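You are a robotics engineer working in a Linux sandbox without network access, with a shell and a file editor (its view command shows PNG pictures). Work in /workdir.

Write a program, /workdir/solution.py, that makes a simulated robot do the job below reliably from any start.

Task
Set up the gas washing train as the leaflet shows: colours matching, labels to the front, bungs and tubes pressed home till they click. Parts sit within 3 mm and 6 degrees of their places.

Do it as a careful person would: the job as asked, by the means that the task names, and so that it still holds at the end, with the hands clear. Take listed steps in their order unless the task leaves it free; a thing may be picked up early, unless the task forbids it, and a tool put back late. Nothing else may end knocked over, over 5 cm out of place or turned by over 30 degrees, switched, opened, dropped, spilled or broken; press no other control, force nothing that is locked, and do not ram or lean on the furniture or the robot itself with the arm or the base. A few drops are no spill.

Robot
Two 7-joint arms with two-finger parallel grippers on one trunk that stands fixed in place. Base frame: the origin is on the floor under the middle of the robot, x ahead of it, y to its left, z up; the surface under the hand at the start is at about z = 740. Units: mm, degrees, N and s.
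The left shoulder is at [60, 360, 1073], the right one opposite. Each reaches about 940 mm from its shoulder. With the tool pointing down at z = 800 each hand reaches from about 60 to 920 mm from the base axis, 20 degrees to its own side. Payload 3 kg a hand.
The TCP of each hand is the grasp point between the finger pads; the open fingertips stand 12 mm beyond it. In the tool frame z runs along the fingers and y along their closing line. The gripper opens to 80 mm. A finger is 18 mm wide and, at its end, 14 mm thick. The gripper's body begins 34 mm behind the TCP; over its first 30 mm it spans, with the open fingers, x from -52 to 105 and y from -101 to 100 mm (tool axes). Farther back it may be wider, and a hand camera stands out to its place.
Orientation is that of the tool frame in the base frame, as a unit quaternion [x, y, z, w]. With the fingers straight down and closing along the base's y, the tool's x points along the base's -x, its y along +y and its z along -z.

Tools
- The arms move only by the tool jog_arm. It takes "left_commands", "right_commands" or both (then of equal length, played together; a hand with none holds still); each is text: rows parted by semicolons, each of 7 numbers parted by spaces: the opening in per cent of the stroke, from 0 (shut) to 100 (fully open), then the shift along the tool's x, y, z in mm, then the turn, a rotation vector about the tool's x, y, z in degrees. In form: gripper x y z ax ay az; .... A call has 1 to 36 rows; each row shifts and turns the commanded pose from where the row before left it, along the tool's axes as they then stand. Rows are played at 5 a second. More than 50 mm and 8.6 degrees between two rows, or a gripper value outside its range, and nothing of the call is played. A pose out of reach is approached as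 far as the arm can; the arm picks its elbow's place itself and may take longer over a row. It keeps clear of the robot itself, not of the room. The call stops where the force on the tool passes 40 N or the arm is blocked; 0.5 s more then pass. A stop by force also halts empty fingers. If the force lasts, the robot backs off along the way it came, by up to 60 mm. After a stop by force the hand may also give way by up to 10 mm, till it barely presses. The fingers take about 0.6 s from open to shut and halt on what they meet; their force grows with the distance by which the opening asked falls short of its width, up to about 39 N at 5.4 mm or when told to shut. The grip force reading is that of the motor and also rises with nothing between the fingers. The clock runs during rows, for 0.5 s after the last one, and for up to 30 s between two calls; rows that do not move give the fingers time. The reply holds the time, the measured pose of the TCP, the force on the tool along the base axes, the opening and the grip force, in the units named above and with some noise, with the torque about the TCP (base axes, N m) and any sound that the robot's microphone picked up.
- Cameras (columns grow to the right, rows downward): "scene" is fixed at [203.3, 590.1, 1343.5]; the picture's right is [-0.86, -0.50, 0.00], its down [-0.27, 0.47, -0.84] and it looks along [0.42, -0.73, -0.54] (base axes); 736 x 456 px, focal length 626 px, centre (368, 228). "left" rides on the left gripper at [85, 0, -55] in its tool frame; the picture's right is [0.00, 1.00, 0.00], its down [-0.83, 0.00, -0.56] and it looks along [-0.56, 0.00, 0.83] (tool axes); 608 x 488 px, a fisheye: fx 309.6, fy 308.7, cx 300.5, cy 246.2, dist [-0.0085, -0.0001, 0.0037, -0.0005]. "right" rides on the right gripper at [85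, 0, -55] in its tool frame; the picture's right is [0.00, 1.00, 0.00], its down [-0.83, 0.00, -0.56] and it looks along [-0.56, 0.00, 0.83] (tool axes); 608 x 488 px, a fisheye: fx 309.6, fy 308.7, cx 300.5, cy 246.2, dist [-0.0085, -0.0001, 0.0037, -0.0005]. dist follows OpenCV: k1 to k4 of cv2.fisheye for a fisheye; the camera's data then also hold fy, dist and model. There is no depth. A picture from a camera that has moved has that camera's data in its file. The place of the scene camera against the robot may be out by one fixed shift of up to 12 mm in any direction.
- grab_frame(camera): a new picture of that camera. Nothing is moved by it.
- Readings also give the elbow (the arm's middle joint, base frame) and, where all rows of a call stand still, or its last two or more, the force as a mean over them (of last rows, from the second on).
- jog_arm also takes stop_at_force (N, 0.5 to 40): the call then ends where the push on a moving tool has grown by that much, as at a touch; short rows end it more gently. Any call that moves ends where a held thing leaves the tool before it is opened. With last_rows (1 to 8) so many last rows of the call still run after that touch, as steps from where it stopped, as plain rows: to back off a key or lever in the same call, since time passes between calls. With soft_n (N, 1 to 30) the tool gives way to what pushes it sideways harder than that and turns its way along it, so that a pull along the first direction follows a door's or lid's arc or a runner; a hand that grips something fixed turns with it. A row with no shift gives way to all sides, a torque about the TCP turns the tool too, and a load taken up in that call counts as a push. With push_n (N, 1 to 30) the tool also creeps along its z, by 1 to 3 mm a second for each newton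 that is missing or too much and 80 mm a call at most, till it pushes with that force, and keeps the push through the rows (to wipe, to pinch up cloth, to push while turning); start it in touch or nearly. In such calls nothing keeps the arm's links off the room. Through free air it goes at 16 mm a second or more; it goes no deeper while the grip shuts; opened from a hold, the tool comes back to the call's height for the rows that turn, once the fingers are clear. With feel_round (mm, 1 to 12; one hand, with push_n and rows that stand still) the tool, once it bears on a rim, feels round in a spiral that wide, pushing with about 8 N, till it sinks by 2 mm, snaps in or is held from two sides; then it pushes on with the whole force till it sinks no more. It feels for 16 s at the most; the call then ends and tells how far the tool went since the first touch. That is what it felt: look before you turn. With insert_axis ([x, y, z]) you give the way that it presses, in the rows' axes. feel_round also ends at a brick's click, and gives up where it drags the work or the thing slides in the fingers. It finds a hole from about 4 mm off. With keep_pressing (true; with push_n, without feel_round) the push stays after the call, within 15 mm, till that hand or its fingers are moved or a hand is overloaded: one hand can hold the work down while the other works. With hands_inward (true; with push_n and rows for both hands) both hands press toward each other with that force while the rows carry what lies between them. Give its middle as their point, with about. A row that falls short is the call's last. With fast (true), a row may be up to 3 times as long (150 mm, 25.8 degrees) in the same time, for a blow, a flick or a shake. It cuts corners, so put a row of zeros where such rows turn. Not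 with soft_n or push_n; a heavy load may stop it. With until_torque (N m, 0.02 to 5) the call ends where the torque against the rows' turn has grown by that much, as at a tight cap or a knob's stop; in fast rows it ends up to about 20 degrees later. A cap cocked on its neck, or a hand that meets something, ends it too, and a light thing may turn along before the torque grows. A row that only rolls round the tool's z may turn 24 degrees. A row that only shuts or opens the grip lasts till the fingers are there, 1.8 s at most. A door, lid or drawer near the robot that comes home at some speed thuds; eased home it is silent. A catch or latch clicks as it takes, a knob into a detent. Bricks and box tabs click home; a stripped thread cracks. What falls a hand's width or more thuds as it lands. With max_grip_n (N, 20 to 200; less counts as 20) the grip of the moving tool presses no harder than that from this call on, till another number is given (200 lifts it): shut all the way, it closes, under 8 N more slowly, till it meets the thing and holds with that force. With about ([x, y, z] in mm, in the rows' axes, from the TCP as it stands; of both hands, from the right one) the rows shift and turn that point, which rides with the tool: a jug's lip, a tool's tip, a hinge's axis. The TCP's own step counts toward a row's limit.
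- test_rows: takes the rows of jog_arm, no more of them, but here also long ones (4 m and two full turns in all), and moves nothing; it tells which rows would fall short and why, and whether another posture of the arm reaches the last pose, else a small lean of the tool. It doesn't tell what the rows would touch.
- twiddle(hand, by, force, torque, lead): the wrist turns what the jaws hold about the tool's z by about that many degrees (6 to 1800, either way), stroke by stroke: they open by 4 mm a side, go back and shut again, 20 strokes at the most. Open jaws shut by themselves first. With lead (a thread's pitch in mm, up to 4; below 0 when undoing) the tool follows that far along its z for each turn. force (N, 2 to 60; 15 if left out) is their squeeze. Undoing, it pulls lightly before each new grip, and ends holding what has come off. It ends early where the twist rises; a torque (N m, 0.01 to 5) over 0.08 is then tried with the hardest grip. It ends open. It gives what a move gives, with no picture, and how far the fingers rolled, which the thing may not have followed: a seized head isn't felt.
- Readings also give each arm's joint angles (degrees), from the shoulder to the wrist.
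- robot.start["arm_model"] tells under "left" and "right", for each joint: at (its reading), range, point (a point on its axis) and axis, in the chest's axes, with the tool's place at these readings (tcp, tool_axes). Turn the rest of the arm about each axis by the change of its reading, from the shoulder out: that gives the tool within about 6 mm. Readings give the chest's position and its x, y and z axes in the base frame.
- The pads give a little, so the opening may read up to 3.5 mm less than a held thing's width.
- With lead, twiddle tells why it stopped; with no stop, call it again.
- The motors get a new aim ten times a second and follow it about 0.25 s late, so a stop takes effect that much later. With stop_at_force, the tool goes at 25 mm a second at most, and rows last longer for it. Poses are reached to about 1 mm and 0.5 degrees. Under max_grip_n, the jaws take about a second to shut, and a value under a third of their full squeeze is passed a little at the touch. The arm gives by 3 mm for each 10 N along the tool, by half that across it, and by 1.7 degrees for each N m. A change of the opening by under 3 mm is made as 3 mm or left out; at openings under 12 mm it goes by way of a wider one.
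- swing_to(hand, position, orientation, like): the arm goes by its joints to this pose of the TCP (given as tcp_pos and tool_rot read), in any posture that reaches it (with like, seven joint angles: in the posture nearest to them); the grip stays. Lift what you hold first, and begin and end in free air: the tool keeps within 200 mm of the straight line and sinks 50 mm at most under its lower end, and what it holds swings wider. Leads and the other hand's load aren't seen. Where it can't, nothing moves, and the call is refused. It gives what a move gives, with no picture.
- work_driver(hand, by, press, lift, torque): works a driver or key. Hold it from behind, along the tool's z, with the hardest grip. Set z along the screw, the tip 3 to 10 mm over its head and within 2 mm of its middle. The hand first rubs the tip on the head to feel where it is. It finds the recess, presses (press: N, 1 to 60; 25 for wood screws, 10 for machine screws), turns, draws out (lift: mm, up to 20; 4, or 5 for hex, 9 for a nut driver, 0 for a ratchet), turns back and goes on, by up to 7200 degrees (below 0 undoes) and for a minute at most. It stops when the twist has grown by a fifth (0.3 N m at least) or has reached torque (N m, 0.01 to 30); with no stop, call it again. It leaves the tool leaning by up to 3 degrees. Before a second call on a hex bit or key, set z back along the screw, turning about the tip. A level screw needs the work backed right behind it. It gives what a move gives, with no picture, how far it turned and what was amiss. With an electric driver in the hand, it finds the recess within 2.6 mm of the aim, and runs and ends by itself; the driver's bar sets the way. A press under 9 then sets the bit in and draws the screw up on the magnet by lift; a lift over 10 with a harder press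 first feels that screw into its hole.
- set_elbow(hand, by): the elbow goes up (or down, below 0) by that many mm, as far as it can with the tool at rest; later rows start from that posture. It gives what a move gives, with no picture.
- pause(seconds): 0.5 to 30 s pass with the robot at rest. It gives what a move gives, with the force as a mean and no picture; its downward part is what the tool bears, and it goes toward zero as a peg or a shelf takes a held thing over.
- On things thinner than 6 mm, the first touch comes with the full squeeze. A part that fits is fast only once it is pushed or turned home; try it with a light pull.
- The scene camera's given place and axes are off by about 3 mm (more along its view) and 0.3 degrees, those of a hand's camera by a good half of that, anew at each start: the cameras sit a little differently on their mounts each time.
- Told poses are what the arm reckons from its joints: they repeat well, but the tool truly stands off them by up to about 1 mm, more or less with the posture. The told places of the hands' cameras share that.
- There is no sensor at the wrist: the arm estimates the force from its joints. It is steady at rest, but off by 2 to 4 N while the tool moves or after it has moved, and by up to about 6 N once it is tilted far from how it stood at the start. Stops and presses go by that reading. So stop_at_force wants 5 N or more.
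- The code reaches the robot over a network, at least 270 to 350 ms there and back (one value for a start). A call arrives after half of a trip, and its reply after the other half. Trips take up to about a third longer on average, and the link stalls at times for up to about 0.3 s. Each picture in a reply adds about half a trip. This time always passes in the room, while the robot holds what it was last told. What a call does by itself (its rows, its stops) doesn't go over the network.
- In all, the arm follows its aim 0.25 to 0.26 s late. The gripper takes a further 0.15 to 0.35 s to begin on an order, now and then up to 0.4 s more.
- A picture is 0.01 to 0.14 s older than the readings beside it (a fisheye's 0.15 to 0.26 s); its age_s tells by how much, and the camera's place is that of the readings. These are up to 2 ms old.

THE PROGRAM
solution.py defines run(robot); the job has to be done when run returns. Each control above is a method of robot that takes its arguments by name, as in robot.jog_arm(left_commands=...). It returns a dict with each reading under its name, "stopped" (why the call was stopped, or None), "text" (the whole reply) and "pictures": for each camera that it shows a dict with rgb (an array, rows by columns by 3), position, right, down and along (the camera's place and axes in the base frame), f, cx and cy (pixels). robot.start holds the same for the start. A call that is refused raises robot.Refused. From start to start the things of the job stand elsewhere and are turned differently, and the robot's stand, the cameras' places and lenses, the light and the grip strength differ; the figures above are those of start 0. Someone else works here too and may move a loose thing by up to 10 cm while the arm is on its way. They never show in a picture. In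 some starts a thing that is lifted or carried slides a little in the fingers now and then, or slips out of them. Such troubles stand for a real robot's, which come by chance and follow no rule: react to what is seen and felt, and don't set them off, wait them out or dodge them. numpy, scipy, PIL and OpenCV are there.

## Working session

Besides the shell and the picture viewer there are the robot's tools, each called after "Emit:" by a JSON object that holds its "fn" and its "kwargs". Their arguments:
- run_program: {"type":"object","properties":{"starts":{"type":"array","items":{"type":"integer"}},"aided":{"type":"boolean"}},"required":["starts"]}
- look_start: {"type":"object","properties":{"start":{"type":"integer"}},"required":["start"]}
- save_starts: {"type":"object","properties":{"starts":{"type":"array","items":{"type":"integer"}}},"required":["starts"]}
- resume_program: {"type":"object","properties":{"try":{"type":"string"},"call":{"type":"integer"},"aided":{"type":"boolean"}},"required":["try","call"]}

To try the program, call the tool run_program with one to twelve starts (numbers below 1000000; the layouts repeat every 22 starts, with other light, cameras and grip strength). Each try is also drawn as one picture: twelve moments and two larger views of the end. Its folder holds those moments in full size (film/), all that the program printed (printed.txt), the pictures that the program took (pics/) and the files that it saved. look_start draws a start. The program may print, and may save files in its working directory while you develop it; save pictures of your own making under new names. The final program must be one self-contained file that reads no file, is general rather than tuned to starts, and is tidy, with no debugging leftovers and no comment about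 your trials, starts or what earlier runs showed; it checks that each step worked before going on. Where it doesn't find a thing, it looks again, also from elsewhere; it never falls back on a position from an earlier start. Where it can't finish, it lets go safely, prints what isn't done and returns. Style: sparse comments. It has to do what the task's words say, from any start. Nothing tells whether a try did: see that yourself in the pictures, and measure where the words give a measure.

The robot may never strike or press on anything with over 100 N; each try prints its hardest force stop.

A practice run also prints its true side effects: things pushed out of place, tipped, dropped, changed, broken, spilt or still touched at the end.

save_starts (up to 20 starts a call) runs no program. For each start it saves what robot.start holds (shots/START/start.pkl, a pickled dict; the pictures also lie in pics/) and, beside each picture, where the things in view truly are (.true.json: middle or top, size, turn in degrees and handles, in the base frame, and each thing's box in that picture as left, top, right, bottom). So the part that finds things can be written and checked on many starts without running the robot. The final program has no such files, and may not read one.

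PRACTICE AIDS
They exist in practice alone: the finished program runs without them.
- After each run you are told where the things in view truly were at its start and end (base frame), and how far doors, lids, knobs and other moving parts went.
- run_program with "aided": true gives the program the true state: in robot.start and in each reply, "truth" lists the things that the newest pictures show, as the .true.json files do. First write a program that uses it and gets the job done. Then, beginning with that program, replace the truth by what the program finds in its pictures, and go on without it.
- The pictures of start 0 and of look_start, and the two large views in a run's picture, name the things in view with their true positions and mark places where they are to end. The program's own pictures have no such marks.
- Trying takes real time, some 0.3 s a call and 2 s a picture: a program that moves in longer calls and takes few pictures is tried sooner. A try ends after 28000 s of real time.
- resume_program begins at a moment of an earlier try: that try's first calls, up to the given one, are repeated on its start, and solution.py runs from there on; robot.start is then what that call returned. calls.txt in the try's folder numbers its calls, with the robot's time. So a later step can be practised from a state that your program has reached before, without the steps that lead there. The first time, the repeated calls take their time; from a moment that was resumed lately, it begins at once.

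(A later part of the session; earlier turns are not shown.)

View /workdir/runs/037_start191/film.png

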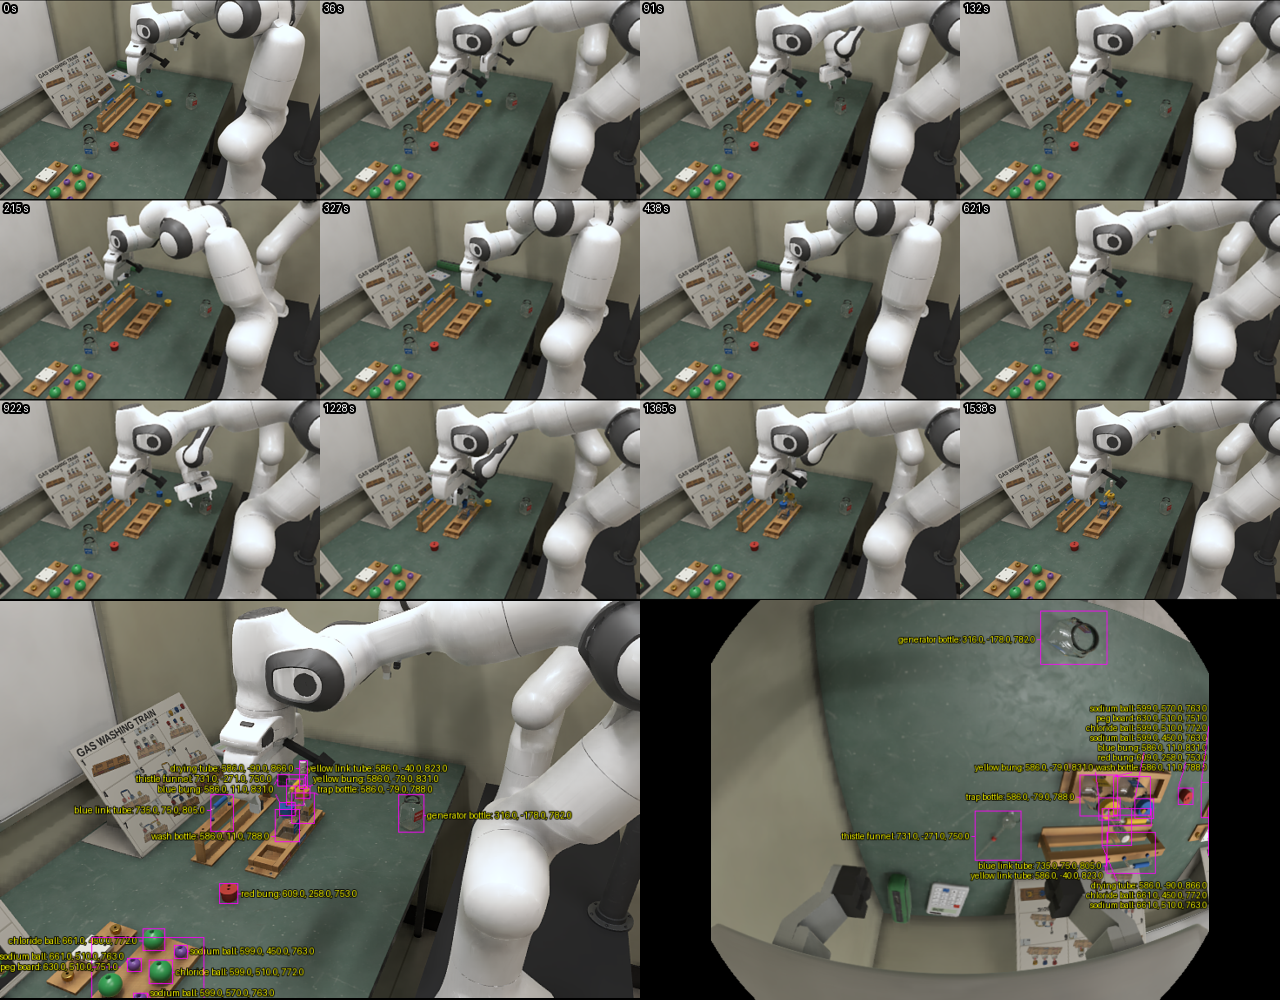

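```bash
cd /workdir; sed -n 600,1010p solution.py
```

```text
# ---------------------------------------------------------------- finding things

def mosaic(views, name, points):
    """A channel at points of the room, as a mean over the views in which near ones count most."""
    total, weight = 0.0, 0.0
    for view in views:
        value, seen = view.warp(name, points)
        share = seen * (300 / np.maximum(np.linalg.norm(points - view.eye, axis=-1), 200)) ** 3
        total, weight = total + share * value, weight + share
    return (total / (weight + 0.03)).astype(np.float32)


def match(image, grid, pattern, size, yaws=(0.0,), count=1, apart=30.0):
    """The best places (score, x, y, yaw) for a pattern, which gives masks of what is on and off it."""
    step = grid[1, 0, 0] - grid[0, 0, 0]
    span = step * np.arange(-int(size / step), int(size / step) + 1)
    best, best_yaw = np.full(image.shape, -9.0), np.zeros(image.shape)
    for yaw in yaws:
        on, off = pattern(floor_grid(span, span, 0) @ turn(Z, yaw))
        score = cv2.filter2D(image, -1, (on / on.sum() - off / off.sum()).astype(np.float32))
        best_yaw[score > best] = yaw
        best = np.maximum(best, score)
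    peaks = []
    for _ in range(count):
        at = np.unravel_index(best.argmax(), best.shape)
        peaks.append((best[at], grid[at][0], grid[at][1], best_yaw[at]))
        best[np.linalg.norm(grid - grid[at], axis=-1) < apart] = -9
    return peaks


def patch(half_x, half_y, corner=0.0, band=10.0):
    def pattern(points):
        distance = plate(points, half_x, half_y, corner)
        return distance < 0, (distance > 1) & (distance < band)
    return pattern


def nearest_views(views, point, count):
    """The views that show a point from nearest."""
    showing = [v for v in views if v.shows(v.project([point]))[0]]
    return sorted(showing, key=lambda v: np.linalg.norm(v.eye - point))[:count]


def fit_level(views, outlines, pose, spread=(10, 10, 5), reaches=(8, 4, 2)):
    """Fits outlines(pose, view) by shifting the pose level and turning it about the vertical."""
    def moved(x):
        return frame(pose[:3, 3] + (x[0], x[1], 0), turn(Z, x[2]) @ pose[:3, :3])

    x, share = fit_outline(views, lambda x, view: outlines(moved(x), view), np.zeros(3), np.array(spread), reaches)
    return moved(x), share


def rectangle(centre, half_x, half_y, sign, counts):
    corners = np.asarray(centre) + np.array([(1, -1, 0), (1, 1, 0), (-1, 1, 0), (-1, -1, 0)]) * (half_x, half_y, 0)
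    return np.concatenate([segment(corners[k], corners[(k + 1) % 4], sign * out, counts[k % 2])
                           for k, out in enumerate((X, Y, -X, -Y))], 1)


def tray_outlines(pose, view):
    pockets = np.concatenate([rectangle((x, 0, 23), 25.75, 25.75, 1, (7, 7)) for x in (-90, 0, 90)], 1)
    return [("light", 0.02, placed(pockets, pose))]


def rack_outlines(pose, view):
    return [("warmth", 0.03, placed(rectangle((0, 0, 86), 168, 12, -1, (4, 30)), pose))]


class Bench:
    """What is no part of the train: tray, rack, leaflet, side wall and whatever else stands about."""

    def __init__(self, views, tray=None):
        self.grid = grid = floor_grid(np.arange(300, 1130, 3.0), np.arange(-720, 720, 3.0), TABLE)
        self.covered = covered = self.hidden(views, grid)
        wood = covered * ramp(mosaic(views, "wood", grid), 0.2, 0.6)
        across = np.arange(-130, -50, 1.5)

        def best(image, pattern, size, outlines=None):
            _, x, y, yaw = match(image, grid, pattern, size, across)[0]
            pose = upright(x, y, TABLE, yaw)
            if outlines:
                pose, _ = fit_level(nearest_views(views, pose[:3, 3], 5), outlines, pose, (3, 3, 2), (4, 2))
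            return pose

        def easel(points):
            on, off = patch(210, 96, band=15)(points)
            return on & (points[..., 1] < -30), off & (points[..., 1] < -30)

        self.tray = best(wood, patch(152, 40), 175, tray_outlines) if tray is None else tray
        self.rack = best(wood * ~self.under(self.tray, 154, 41), patch(170, 30), 190, rack_outlines)
        covered[self.under(self.tray, 162, 50) | self.under(self.rack, 180, 40)] = 0
        self.leaflet = best(covered, easel, 255)
        covered[self.under(self.leaflet, 222, 200) & (grid[..., 0] >= self.leaflet[0, 3] - 150)] = 0
        self.wall = grid[0, np.argmax(covered[35:165].mean(0) < 0.5), 1]
        self.front = grid[np.argmax(covered[:, 140:340].mean(1) < 0.5), 0, 0]
        covered[(grid[..., 1] < self.wall + 15) | (grid[..., 0] < self.front + 40)] = 0
        self.clutter = []

    @staticmethod
    def hidden(views, points, grounds=("bench",)):
        """1 where no view looks past a point at one of these grounds."""
        seen = [np.prod(view.warp(ground, points), 0) for view in views for ground in grounds]
        return 1 - np.max(seen, 0).astype(np.float32)

    def under(self, pose, half_x, half_y):
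        return plate(apply(inverse(pose), self.grid), half_x, half_y) < 0

    def bears(self, foot):
        """Whether a bottle could stand with its foot here: on the bench, on the tray or in a pocket."""
        x, y, z = apply(inverse(self.tray), foot)
        outside = plate(np.array([x, y]), 135, 40)
        return outside > 15 if z < 3 else outside < 3 and (z > 15 or np.hypot(wrap(x, 90), y) < 4)

    def note_clutter(self, views, parts):
        """Takes what covers the bench and is no part of the job for an obstacle."""
        covered = self.covered > 0.5
        for part in parts:
            for shape in part.solids_at(part.pose) if part.pose is not None else ():
                covered &= np.min([distance(shape, self.grid + z * Z) for z in (5, 25)], 0) > 13
        covered &= (self.grid[..., 0] < 1000) & (self.grid[..., 1] < 560)
        labels, count = ndimage.label(ndimage.binary_opening(ndimage.binary_closing(covered), np.ones((4, 4))))
        for k in range(1, count + 1):
            cells = self.grid[labels == k]
            (x, y), (length, width), yaw = cv2.minAreaRect(cells[:, :2].astype(np.float32))
            half = (length / 2 + 3, width / 2 + 3, self.height(views, cells))
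            self.clutter.append(solid((x, y, TABLE), half, 0, turn(Z, yaw)))

    def height(self, views, cells):
        """The height over these cells at which the views stop agreeing on what they see there."""
        heights = np.arange(0, 160, 10.0)
        points = cells + heights[:, None, None] * Z
        near = nearest_views(views, cells.mean(0), 5)
        colours, seen = map(np.array, zip(*(view.warp("rgb", points) for view in near)))
        colours = np.ma.array(np.log(colours + 12), mask=np.repeat(~seen[..., None], 3, -1))
        agreed = np.abs(colours - colours.mean(0)).max((0, 3)).filled(0) < 0.25
        count = (agreed & (self.hidden(views, points, ("bench", "wood")) > 0.5)).sum(1)
        return heights[np.argmax(np.r_[(count < 0.3 * np.maximum.accumulate(count))[:-1], True])] + 5

    def solids(self):
        tray = [solid((0, y, 11.5), (135, 7, 11.5)) for y in (-33, 33)] + [solid((0, 0, 3), (153, 40, 3))]
        tray += [solid((x, 0, 11.5), (19 if abs(x) < 90 else 9.5, 40, 11.5)) for x in (-125.5, -45, 45, 125.5)]
        leaflet = [solid(apply(frame((0, -100, 0), turn(X, -30)), (0, 40, 155)), (211, 40, 155), 0, turn(X, -30))]
        groups = ((self.tray, tray), (self.leaflet, leaflet),
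                  (np.eye(4), [solid((600, self.wall - 200, 1000), (900, 200, 900))] + self.clutter))
        return [(pose @ own, half, corner) for pose, shapes in groups for own, half, corner in shapes]


# ---------------------------------------------------------------- parts

# A round stretch of a part that the fingers may pinch: how far behind its middle the TCP may stay, how far askew.
Grip = collections.namedtuple("Grip", "centre axis radius half backs skew cost")


def search_grid(step, z, near=None):
    if near is None:
        return floor_grid(np.arange(330, 1000, step), np.arange(-520, 480, step), z)
    span = np.arange(-140, 140, step)
    return floor_grid(near[0] + span, near[1] + span, z)


def pointing(axis):
    """A rotation whose z is the axis and whose y is about level."""
    side = unit(np.cross(Z, axis) if abs(axis[2]) < 0.96 else np.cross(axis, X))
    return np.array([np.cross(side, axis), side, axis]).T


def hold(point, yaw, pitch=0.0, roll=0.0):
    """A tool pose from above, leaning by pitch about its closing line and by roll across it."""
    return frame(point, tool_rotation(yaw) @ turn(X, roll) @ turn(Y, pitch))


@functools.cache
def slants():
    """Tool rotations from above with any yaw and many a lean, and how far they lean."""
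    ways = itertools.product(np.arange(0, 360, 7.5), range(-28, 57, 7), (0, -8, 8, -17, 17, -28, 28))
    rotations = np.array([hold((0, 0, 0), yaw, pitch, roll)[:3, :3] for yaw, pitch, roll in ways])
    return rotations, np.degrees(np.arccos(np.minimum(-rotations[:, 2, 2], 1)))


def lying_hold(point, radius, yaw, pitch):
    """A tool pose that pinches a rod along z, of this radius, as deep as the bench under it allows."""
    tool = hold(point, yaw, pitch)
    return shifted(tool, (radius - np.abs(turn(Y, pitch)[0]) @ (9, 0, 12) - 0.7) * unit(tool[:3, 2] * (1, 1, 0)))


def lying(height, tilt, spin=0):
    return frame(height * Z, turn(Y, tilt) @ turn(Z, spin))


def rings(*levels, count=8):
    """Points round the z axis, for each (height, radius)."""
    return np.array([radius * heading(a) + z * Z for z, radius in levels for a in np.arange(count) * 360 / count])


def lattice(xs, ys, zs):
    return np.array(list(itertools.product(xs, ys, zs)), float)


class Part:
    """A part's shape, how to find it and how to hold it. Its z points up when it is in place."""
    rods, twins, round, rolls, lift, tip, firm = (), (), False, False, 30, (0, 0, 0), 0
    entered, leeway, give, sure = 6, 1.0, 2.5, 0.5
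    play, depths = (3, 0.2, 3, 1, 4, 1), range(6, 130, 12)

    def __init__(self, name, colour, place, seats=()):
        self.name, self.colour, self.place, self.seats = name, colour, place, seats
        self.pose, self.done, self.shifts = None, False, 0
        self.fallen, self.failures, self.missed = False, [], []
        self.first_seen = self.last_seen = None

    def doubt(self, point):
        """Notes where the part was last known to be, if it is no longer certain where it is."""
        self.last_seen = point if self.last_seen is None else self.last_seen

    def grasp_table(self, fitting):
        """The tool's poses in the part's frame, the widths between the pads, and the costs."""
        rows = list(self.grasps(fitting))
        if not fitting and (self.fallen or lean(self.pose) > 15):
            rows += [row for grip in self.grips for row in self.pinches(grip)]
        return [np.array(column) for column in zip(*rows)]

    def pinches(self, grip):
        """Ways to pick the part up from however it lies."""
        centre, axis = apply(self.pose, grip.centre), self.pose[:3, :3] @ grip.axis
        rotations, leans = turn(Z, bearing(axis)) @ slants()[0], slants()[1]
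        skews = np.arcsin(np.minimum(np.abs(rotations[:, :, 1] @ axis), 0.99))
        askew = np.minimum((2 * grip.radius + 18 * np.sin(skews)) / np.cos(skews),
                           2 * grip.radius * np.cos(skews) + 2 * grip.half * np.sin(skews))
        widths = 2 * grip.radius + 4 * ((askew - 2 * grip.radius + 0.5) // 4)
        sunk = np.abs(rotations[:, 2]) @ (9, grip.radius + 18, 12) + 0.7 - (centre[2] - TABLE)
        least = np.maximum(sunk / -rotations[:, 2, 2], grip.backs[0])
        for backs in (least, least + 3.5):
            points = centre - backs[:, None] * rotations[:, :, 2]
            tools = inverse(self.pose) @ frames(points, Rotation.from_matrix(rotations))
            costs = grip.cost + leans / 20 + backs / 10 + (np.degrees(skews) / min(0.55 * grip.skew, 34)) ** 2
            usable = (np.degrees(skews) < grip.skew) & (backs < grip.backs[1])
            yield from zip(tools[usable], widths[usable], costs[usable])

    def swivelled(self, grasps, share=1.0):
        """The grasps as they are when the part is fitted."""
        return grasps

    def solids_at(self, pose):
        return [(pose @ own, half, corner) for own, half, corner in self.solids]

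    def outlines(self, pose, view):
        eye = apply(inverse(pose), view.eye)
        lines = [rod_outline(np.array(a, float), np.array(b, float), radius, radius, eye) for a, b, radius in self.rods]
        return [(self.colour + " tint", 0.015, placed(np.concatenate(lines, 1), pose))]

    def held_outlines(self, pose, view):
        return self.outlines(pose, view)

    def fit(self, views, pose):
        return fit_level(views, self.outlines, pose, reaches=(12, 6, 3, 2))

    def refit(self, views):
        return self.fit(views, self.pose)

    def shown(self, view, pose):
        """The share of the part's plainer outlines in view that lies on or near an edge."""
        hits, count = 0, 0
        for name, floor, outline in (line for line in self.outlines(pose, view) if line[1] > 0.01):
            at, normal, good, seen = find_edges(view, name, outline, 4, floor)
            hits += (good & (np.linalg.norm(at - view.project(outline[0]), axis=1) < 2.5)).sum()
            count += seen.sum()
        return hits / count if count > 8 else 1.0

    def fit_held(self, views, grasp, more):
        """The grasp as it truly is, from views given in the tool's frame, and the share of the outline that fits."""
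        wide, narrow = (self.adjust_grasp(views, grasp, more, reaches) for reaches in ((16, 8, 4, 2), (3, 2)))
        return narrow if narrow[1] > wide[1] + 0.08 and not isinstance(self, Tube) else wide

    def adjust_grasp(self, views, grasp, more, reaches):
        def pose(x):
            return nudged(np.eye(4), x) @ inverse(grasp)

        def outlines(x, view):  # x[6] lets blur thicken the outline, which else would pass for nearness
            return [(name, floor, np.stack([points + x[6] * inward, along, inward]))
                    for name, floor, (points, along, inward) in self.held_outlines(pose(x), view)] + more(pose(x), view)

        play = (2.5, 0.3, 2.5, 4, 4, 4) if self.fallen else self.play
        x, share = fit_outline(views, outlines, np.zeros(7), np.r_[play, 3] / 3, reaches)
        return inverse(pose(x)), share

    def find(self, views, bench):
        """The part's pose, or None if the views don't show it."""
        guess = self.guess(views, bench)
        if guess is None:
            return None
        pose, share = self.fit(nearest_views(views, guess[:3, 3], 4), guess)
        return pose if share > 0.3 else guess

    def home(self, tray, views=()):
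        """Where the part goes, from what it goes into, which the views (if any) show."""
        pose = tray @ self.place
        if all(seat.done for seat, _ in self.seats):
            points = [seat.opening(views, x) for seat, x in self.seats]
            pose[:2, 3] = np.mean(points, 0)[:2]
            if len(points) == 2:
                pose[:3, :3] = turn(Z, bearing(points[1] - points[0]))
        return pose

    def homes(self, home):
        """The poses in which the part may be let go."""
        return self.turned(home, range(0, 360, 15) if self.round else (0,))

    def turned(self, pose, yaws):
        """The pose turned about the part's tip."""
        return np.array([pose @ frame(self.tip, turn(Z, yaw)) @ frame(-np.array(self.tip)) for yaw in yaws])

    def likeness(self, views, poses):
        """How well the views show the part's marks at each of these poses."""
        return sum(weight * mosaic(views, name or self.colour, carried(poses, points)).mean(1)
                   for name, weight, points in self.marks)

    def unrest(self, poses, solids):
        """A cost for floating over what is there or sinking into it, and a small one for lying high."""
        points = np.vstack(part_points(self, np.eye(4)))
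        world = carried(poses, points[:, :3])
        gaps = np.min([distance(shape, world) for shape in solids] + [world[..., 2] - TABLE], 0) - points[:, 3] + 1.5
        return 0.03 * np.maximum(np.abs(gaps.min(1)) - 1, 0) + 0.004 * np.minimum(world[..., 2].mean(1) - TABLE, 35)

    def tumble(self, views, solids, poses, spreads, level=False):
        """Improves poses by chance steps of these sizes, dropping the worse ones. Returns the best and its score."""
        random, about = np.random.default_rng(0), frame(self.anchor, poses[0, :3, :3].T if level else np.eye(3))
        freedom = (1, 1, 0, 0, 0, 2.5) if level else (1, 1, 1, 2.5, 2.5, 2.5)
        middle = apply(poses[0], self.anchor)
        solids = [shape for shape in solids if distance(shape, middle) < 130]
        for spread in spreads:
            steps = random.normal(size=(900 // len(poses), len(poses), 6)) * spread * freedom
            steps *= random.random(steps.shape) < 0.6
            steps[0] = 0
            shifts, spins = steps.reshape(-1, 2, 3).transpose(1, 0, 2)
            moves = frames(shifts, Rotation.from_rotvec(np.radians(spins)))
            tries = (poses @ about @ moves.reshape(len(steps), -1, 4, 4) @ inverse(about)).reshape(-1, 4, 4)
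            scores = (self.likeness(views, tries) - self.unrest(tries, solids)).reshape(len(steps), -1)
            order = np.argsort(-scores.max(0))[:max(2 * len(poses) // 3, 2)]
            poses = tries.reshape(len(steps), -1, 4, 4)[scores.argmax(0)[order], order]
        return poses[0], scores.max()

    def likeliest(self, views, solids):
        """The likeliest pose of the part however it may lie, and its score."""
        def far(points):
            away = points - (points if self.last_seen is None else self.last_seen)
            return 0.001 * np.maximum(np.linalg.norm(away[..., :2], axis=-1) - 150, 0)

        grids = [search_grid(4.0, TABLE + z) for z in self.depths]
        layers = [mosaic(views, self.marks[0][0] or self.colour, grid) for grid in grids]
        cells = np.ravel([cv2.blur(layer, (3, 3)) - cv2.blur(layer, (25, 25)) for layer in layers])
        spots, cells = np.reshape(grids, (-1, 3))[cells > 0.15], cells[cells > 0.15]
        room = np.min([distance(shape, spots) for shape in solids], 0)
        cells *= (room > self.depths[0] - 5) * np.maximum(1 - 2 * far(spots), 0.1)
        best = None, 0.0
        for _ in range(6):
            if not cells.any() or best[1] > 0.9:
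                break
            away = np.linalg.norm(spots - spots[cells.argmax()], axis=1)
            seeds = np.resize(spots[(away < 25) & (cells > 0.7 * cells.max())], (4000, 3))
            near, cells = nearest_views(views, seeds.mean(0), 5), cells * (away > 45)
            yaws = Rotation.from_rotvec(np.arange(len(seeds))[:, None] * Z)
            flats = frames(0 * seeds + TABLE * Z, yaws) @ np.resize(self.lies, (len(seeds), 4, 4))
            strays = np.random.default_rng(0).uniform(-1.3, 1.3, seeds.shape) * self.depths[0]
            flats[:, :2, 3] += (seeds + strays - carried(flats, self.anchor[None])[:, 0])[:, :2]
            poses = np.vstack([frames(seeds, Rotation.random(len(seeds), 0)) @ frame(-self.anchor), flats])
            poses = poses[np.argsort(self.unrest(poses, []) / 3 - self.likeness(near, poses))[:60]]
            pose, _ = self.tumble(near, solids, poses, (6, 5, 4, 3, 2.5, 2, 1.5))
            pose, score = self.refit_fallen(near, solids, pose, self.twins)
            best = max(best, (pose, score - far(pose[:3, 3]) - self.backdrop(views, pose)), key=lambda fit: fit[1])
        return best

    def backdrop(self, views, pose):
        """A cost for a pose at which it looked much the same already while the part was elsewhere."""
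        if self.first_seen is None:
            return 0
        start, earlier = self.first_seen
        elsewhere = np.linalg.norm(apply(pose, self.anchor) - apply(start, self.anchor)) > 25
        return elsewhere * 2 * max(self.evidence(earlier, pose) - self.evidence(views, pose) + 0.3, 0)

    def evidence(self, views, pose):
        return self.likeness(nearest_views(views, apply(pose, self.anchor), 5), pose[None])[0]

    def refit_fallen(self, views, solids, pose, twins):
        """Improves a pose, trying the ways of lying that look much like it too, and lays it flat if it nearly is."""
        twins = [pose @ frame(self.anchor, twin) @ frame(-self.anchor) for twin in twins]
        fits = [self.tumble(views, solids, np.array([twin] * 2), (3, 2, 1.2, 0.8, 0.5)) for twin in twins]
        pose, score = max(fits, key=lambda fit: fit[1])
        if self.rolls:
            pose = frame(pose[:3, 3], pointing(pose[:3, 2]))
        for lie in self.lies:
            off = pose[:3, :3] @ lie[:3, :3].T
            flat = upright(0, 0, TABLE, bearing(off[:, 0] - np.cross(Z, off[:, 1]))) @ lie
            shift = apply(pose, self.anchor) - apply(flat, self.anchor)
            if lean(off) < 14 and abs(shift[2]) < 6:
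                flats = np.array([shifted(flat, shift * (1, 1, 0))] * 2)
                flat, flat_score = self.tumble(views, solids, flats, (2, 1.2, 0.6), level=True)
                return flat if flat_score > score - 0.2 else pose, score
        return pose, score - 0.08

    def find_anyhow(self, views, solids):
        """Takes the likeliest pose of all for the part's, unless the one found the usual way is as likely."""
        pose, score = self.likeliest(views, solids)
        if score < self.sure:
            return
        if self.pose is not None:
            away = np.linalg.norm(apply(pose, self.anchor) - apply(self.pose, self.anchor))
            same = away < 6 and pose[:3, 2] @ self.pose[:3, 2] > 0.96
            if same or self.evidence(views, self.pose) > self.evidence(views, pose) - 0.15:
                return
        self.pose, self.fallen = pose, True
```

```bash
cd /workdir && sed -n 1010,1175p solution.py
```

```text
        self.pose, self.fallen = pose, True

    def resting(self):
        """How the part has to rest on the bench to be fitted from there."""
        return self.lies[0]

    def lettings(self):
        """The poses over a spot on the bench in which the part may be let go, with their costs."""
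        return [(self.resting(), 0)]

    def as_it_is(self):
        """The part's pose, brought down over a spot on the bench."""
        pose = frame(rotation=self.pose[:3, :3]) @ frame(-self.anchor)
        points = np.vstack(part_points(self, pose))
        return raised(pose, (points[:, 3] - 1.5 - points[:, 2]).max())


class Bottle(Part):
    """Origin under its foot; the label faces -y."""
    solids = [solid((0, 0, 30), (25, 25, 30), 6), solid((0, 0, 63), (25, 25, 5), 25),
              solid((0, 0, 74), (22, 22, 10), 22)]
    catches, hover, lift, sure = (17,), 27, 33, 0.42
    grips = [Grip(80 * Z, Z, 21.5, 4, (0, 3), 12, 1)]
    lies = [np.eye(4)] + [lying(25, 90, spin) for spin in range(0, 360, 90)] + [lying(84, 180)]
    anchor, depths = 42 * Z, (25, 45, 65)
    twins = [turn(X, flip) @ turn(Z, face) for flip in (0, 180) for face in range(0, 360, 90)]
    marks = [("foreign", 0.8, np.vstack([lattice((-21, 21), (-21, 21), (3, 20, 40, 57)), rings((81, 18))])),
             ("foreign", -0.8, np.vstack([lattice((-27, 27), (-27, 27), (-3, 20, 40, 66, 76)), rings((88, 20))])),
             ("", 0.6, lattice((-13, 0, 13), (-25,), (32, 54))), ("", 0.2, lattice((-13, 13), (-25,), (38, 48))),
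             ("", -0.5, np.vstack([lattice((-20, 20), (-25,), (33, 43, 53)), lattice((-11, 0, 11), (-25,), (25, 61))])),
             ("", 0.5, lattice(range(-9, 10, 3), (-25,), (37, 39))),  # the bolder line of print is the upper one
             ("", -0.5, lattice(range(-9, 10, 3), (-25,), (46, 48))), ("dark", 0.2, rings((81, 19), count=12))]
    foot = np.array([lattice((23.5,), range(-16, 17, 8), (2.5,)) @ turn(Z, a).T for a in range(0, 360, 90)])
    rims = np.array([(turn(Z, a) @ point, turn(Z, a) @ unit(normal)) for a in range(0, 360, 90)
                     for point, normal in [((23.2, 23.2, z), X + Y) for z in (6, 22, 38, 54)]
                     + [((25, y, 0), X - Z) for y in (-16, 0, 16)]
                     + [(21.4 * heading(b) + z * Z, heading(b) + up * Z)
                        for b in (0, 30, 60) for z, up in ((75, 0), (84, 1))]])

    def likeness(self, views, poses):
        """Adds how well it stands out along its bounding rims, and how dark the upper edges of its thick foot are."""
        (points, normals), total, weight = self.rims.transpose(1, 0, 2), 0, 1
        for view in views:
            sights = unit(np.einsum("nji,nj->ni", poses[:, :3, :3], view.eye - poses[:, :3, 3]) - self.anchor)
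            (inner, seen), (outer, _) = (view.warp("foreign", carried(poses, points + k * normals)) for k in (-4, 3.5))
            share = seen * ramp(np.abs(sights @ normals.T), 0.65, 0.3)
            total, weight = total + (share * (inner - outer)).sum(1), weight + share.sum(1)
        dark = mosaic(views, "dark", carried(poses, self.foot.reshape(-1, 3))).reshape(len(poses), 4, -1).mean(2)
        up = np.maximum(poses[:, 2, :3] @ (np.array([X, Y, -X, -Y]) - Z).T - 0.3, 0)
        edges = (up * (dark - 0.1)).sum(1) / np.maximum(up.sum(1), 0.7)
        return 0.7 * total / weight + 0.45 * edges + super().likeness(views, poses)

    def grasps(self, fitting):
        for pitch in (0, -15, 15, -30, 30):
            yield hold(57 * Z + pitch / 3.5 * Y, 90, pitch), 50, abs(pitch) / 12
        for yaw, pitch in itertools.product(range(0, 360, 10), range(-36, 37, 6)) if not fitting else ():
            yield hold(80 * Z, yaw, pitch), 43, 1 + abs(pitch) / 12
        ways = itertools.product((12, 30, 48), range(0, 360, 90), (0, 180), range(-48, 49, 12))
        for z, face, yaw, pitch in ways if self.fallen else ():
            yield upright(0, 0, z, face) @ lying(0, 90) @ hold(8 * Z, yaw, pitch), 50, 2 + abs(pitch) / 12

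    def lettings(self):
        return [(lie, lean(lie) / 9) for lie in self.lies[:5 if self.fallen else 1]]

    def home(self, tray, views=()):
        def outlines(pose, view):
            return [("light", 0.02, placed(rectangle((0, 0, 18.3), 25.75, 25.75, 1, (14, 14)), pose))]

        pose = tray @ self.place
        seen, share = fit_level(views, outlines, pose, (2, 2, 0.05), (4, 2)) if views else (pose, 0)
        return seen if share > 0.3 else pose

    def opening(self, views, x):
        if views:
            pose, share = self.fit(views, self.pose)
            if share > 0.3 and gap(pose, self.pose)[0] < 3:
                self.pose = pose
        return self.pose[:3, 3]

    def guess(self, views, bench):
        def ring(points):
            r = np.linalg.norm(points, axis=-1)
            return np.abs(r - 19) < 2.2, (r < 12) | (np.abs(r - 25.5) < 2.5)

        found, feet = [], []
        for z, near in ((0, None), (6, bench.tray[:, 3]), (23, bench.tray[:, 3])):
            grid = search_grid(2.0, TABLE + z + 81, near)
            found += [(score, x, y, TABLE + z) for score, x, y, _ in
                      match(mosaic(views, "dark", grid), grid, ring, 30, count=4, apart=45) if score > 0.27]
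        for _, *foot in sorted(found, reverse=True):
            if bench.bears(foot) and len(feet) < 4 and all(np.linalg.norm(foot - other) > 45 for other in feet):
                feet.append(np.array(foot))
        if not feet:
            return None
        yaws = np.arange(0, 360, 4.0)
        labels = np.array([[self.label_scores(views, foot, yaws, colour) for foot in feet] for colour in COLOURS])
        for colour, k in zip(*linear_sum_assignment(labels.max(2), maximize=True)):
            if COLOURS[colour] == self.colour:
                return upright(*feet[k], yaws[labels[colour, k].argmax()])
        return None

    @staticmethod
    def label_scores(views, foot, yaws, colour):
        """How well a label of this colour shows on the bottle, for each way it may be turned."""
        spots = [(x, -25.2, z) for x in (-12, -4, 4, 12, -21, 21) for z in (33, 43, 53)]
        points = np.array([apply(upright(*foot, yaw), spots) for yaw in yaws])
        normals, middle = np.array([heading(yaw - 90) for yaw in yaws]), foot + 43 * Z
        total, weight = np.zeros((2, len(yaws)))
        for view in nearest_views(views, middle, 8):
            value, seen = view.warp(colour, points)
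            facing = normals @ unit(view.eye - middle)
            share = seen.mean(1) * np.maximum(facing - 0.1, -0.15 * facing)
            total += share * (value[:, :12].mean(1) - 0.7 * value[:, 12:].mean(1))
            weight += share
        return total / (weight + 0.1)

    def outlines(self, pose, view):
        label = placed(rectangle((0, 0, 0), 16, 14, -1, (9, 10)), pose @ frame((0, -25.2, 43), turn(X, 90)))
        facing = -unit(view.eye - apply(pose, (0, -25, 43))) @ pose[:3, 1]
        return [("light", 0.03, placed(circle((0, 0, 80.3), 21.4, 1, 30, apply(inverse(pose), view.eye)), pose)),
                (self.colour + "ness", 0.015 if facing > 0.15 else np.inf, label)]

    def held_outlines(self, pose, view):
        return self.outlines(pose, view)[1:]

    def fit(self, views, pose):
        return fit_level(views, self.outlines, pose, (10, 10, 10), (8, 4, 2))


class Bung(Part):
    """Origin in the middle of its top; the off-centre hole lies along x."""
    solids = [solid((0, 0, -13), (19.6, 19.6, 13), 19.6)]
    catches, hover, give = (12,), 30, 4.5
    crown, play = [(0, 0, 0)], (0.2, 0.3, 3, 1, 4, 6)
    grips = [Grip(-13 * Z, Z, 18.5, 13, (8, 12), 90, 0)]
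    rolls, lies = True, [frame(26 * Z), lying(19.4, 84), lying(0, 180)]
    anchor, twins = -13 * Z, [turn(X, a) for a in (0, 90, 180, 270)] + [turn(Y, 90), turn(Y, 270)]
    marks = [("", 2, rings((-1, 18.2), (-25, 15.6), count=16)), ("", -2, rings((1.5, 21.5), (-27.5, 18.4), count=16))]

    def grasps(self, fitting):
        for yaw, pitch in itertools.product(range(0, 360, 15), (0, -15, 15, -30, 30)[:3 if fitting else 5]):
            yield hold((2 + abs(pitch) / 10) * Z, yaw, pitch), 39, abs(pitch) / 5 + abs(wrap(yaw - 90)) / 150

    def lettings(self):
        """Let go at a slant, it tips onto its foot or, on the way there from its head, onto its side."""
        def height(tilt):
            return max(heading(tilt) @ (26, 16.7, 0), 19.5 * heading(tilt)[1])

        tilts = itertools.product((10, 20, 30, 84, 96, 108), range(0, 360, 30)) if self.fallen else ()
        return [(self.lies[0], 0)] + [(lying(height(tilt), tilt, spin), tilt / 12) for tilt, spin in tilts]

    def opening(self, views, x):
        if views:
            outlines = functools.partial(self.outlines, holes=(x,))
            pose, share = fit_level(views, outlines, self.pose, (2, 2, 2), (5, 3, 2))
            if share > 0.3 and gap(pose, self.pose)[0] < 3:
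                self.pose = pose
        return apply(self.pose, x * X)

    @staticmethod
    def bare(points, margin):
        """Which points of the top's plane lie this far inside the rim and off the holes."""
        middle, aside = (np.linalg.norm(points[..., :2] - (x, 0), axis=-1) for x in (0, 11))
        return np.minimum(19.6 - middle, np.minimum(middle, aside) - 4) > margin

    def guess(self, views, bench):
```

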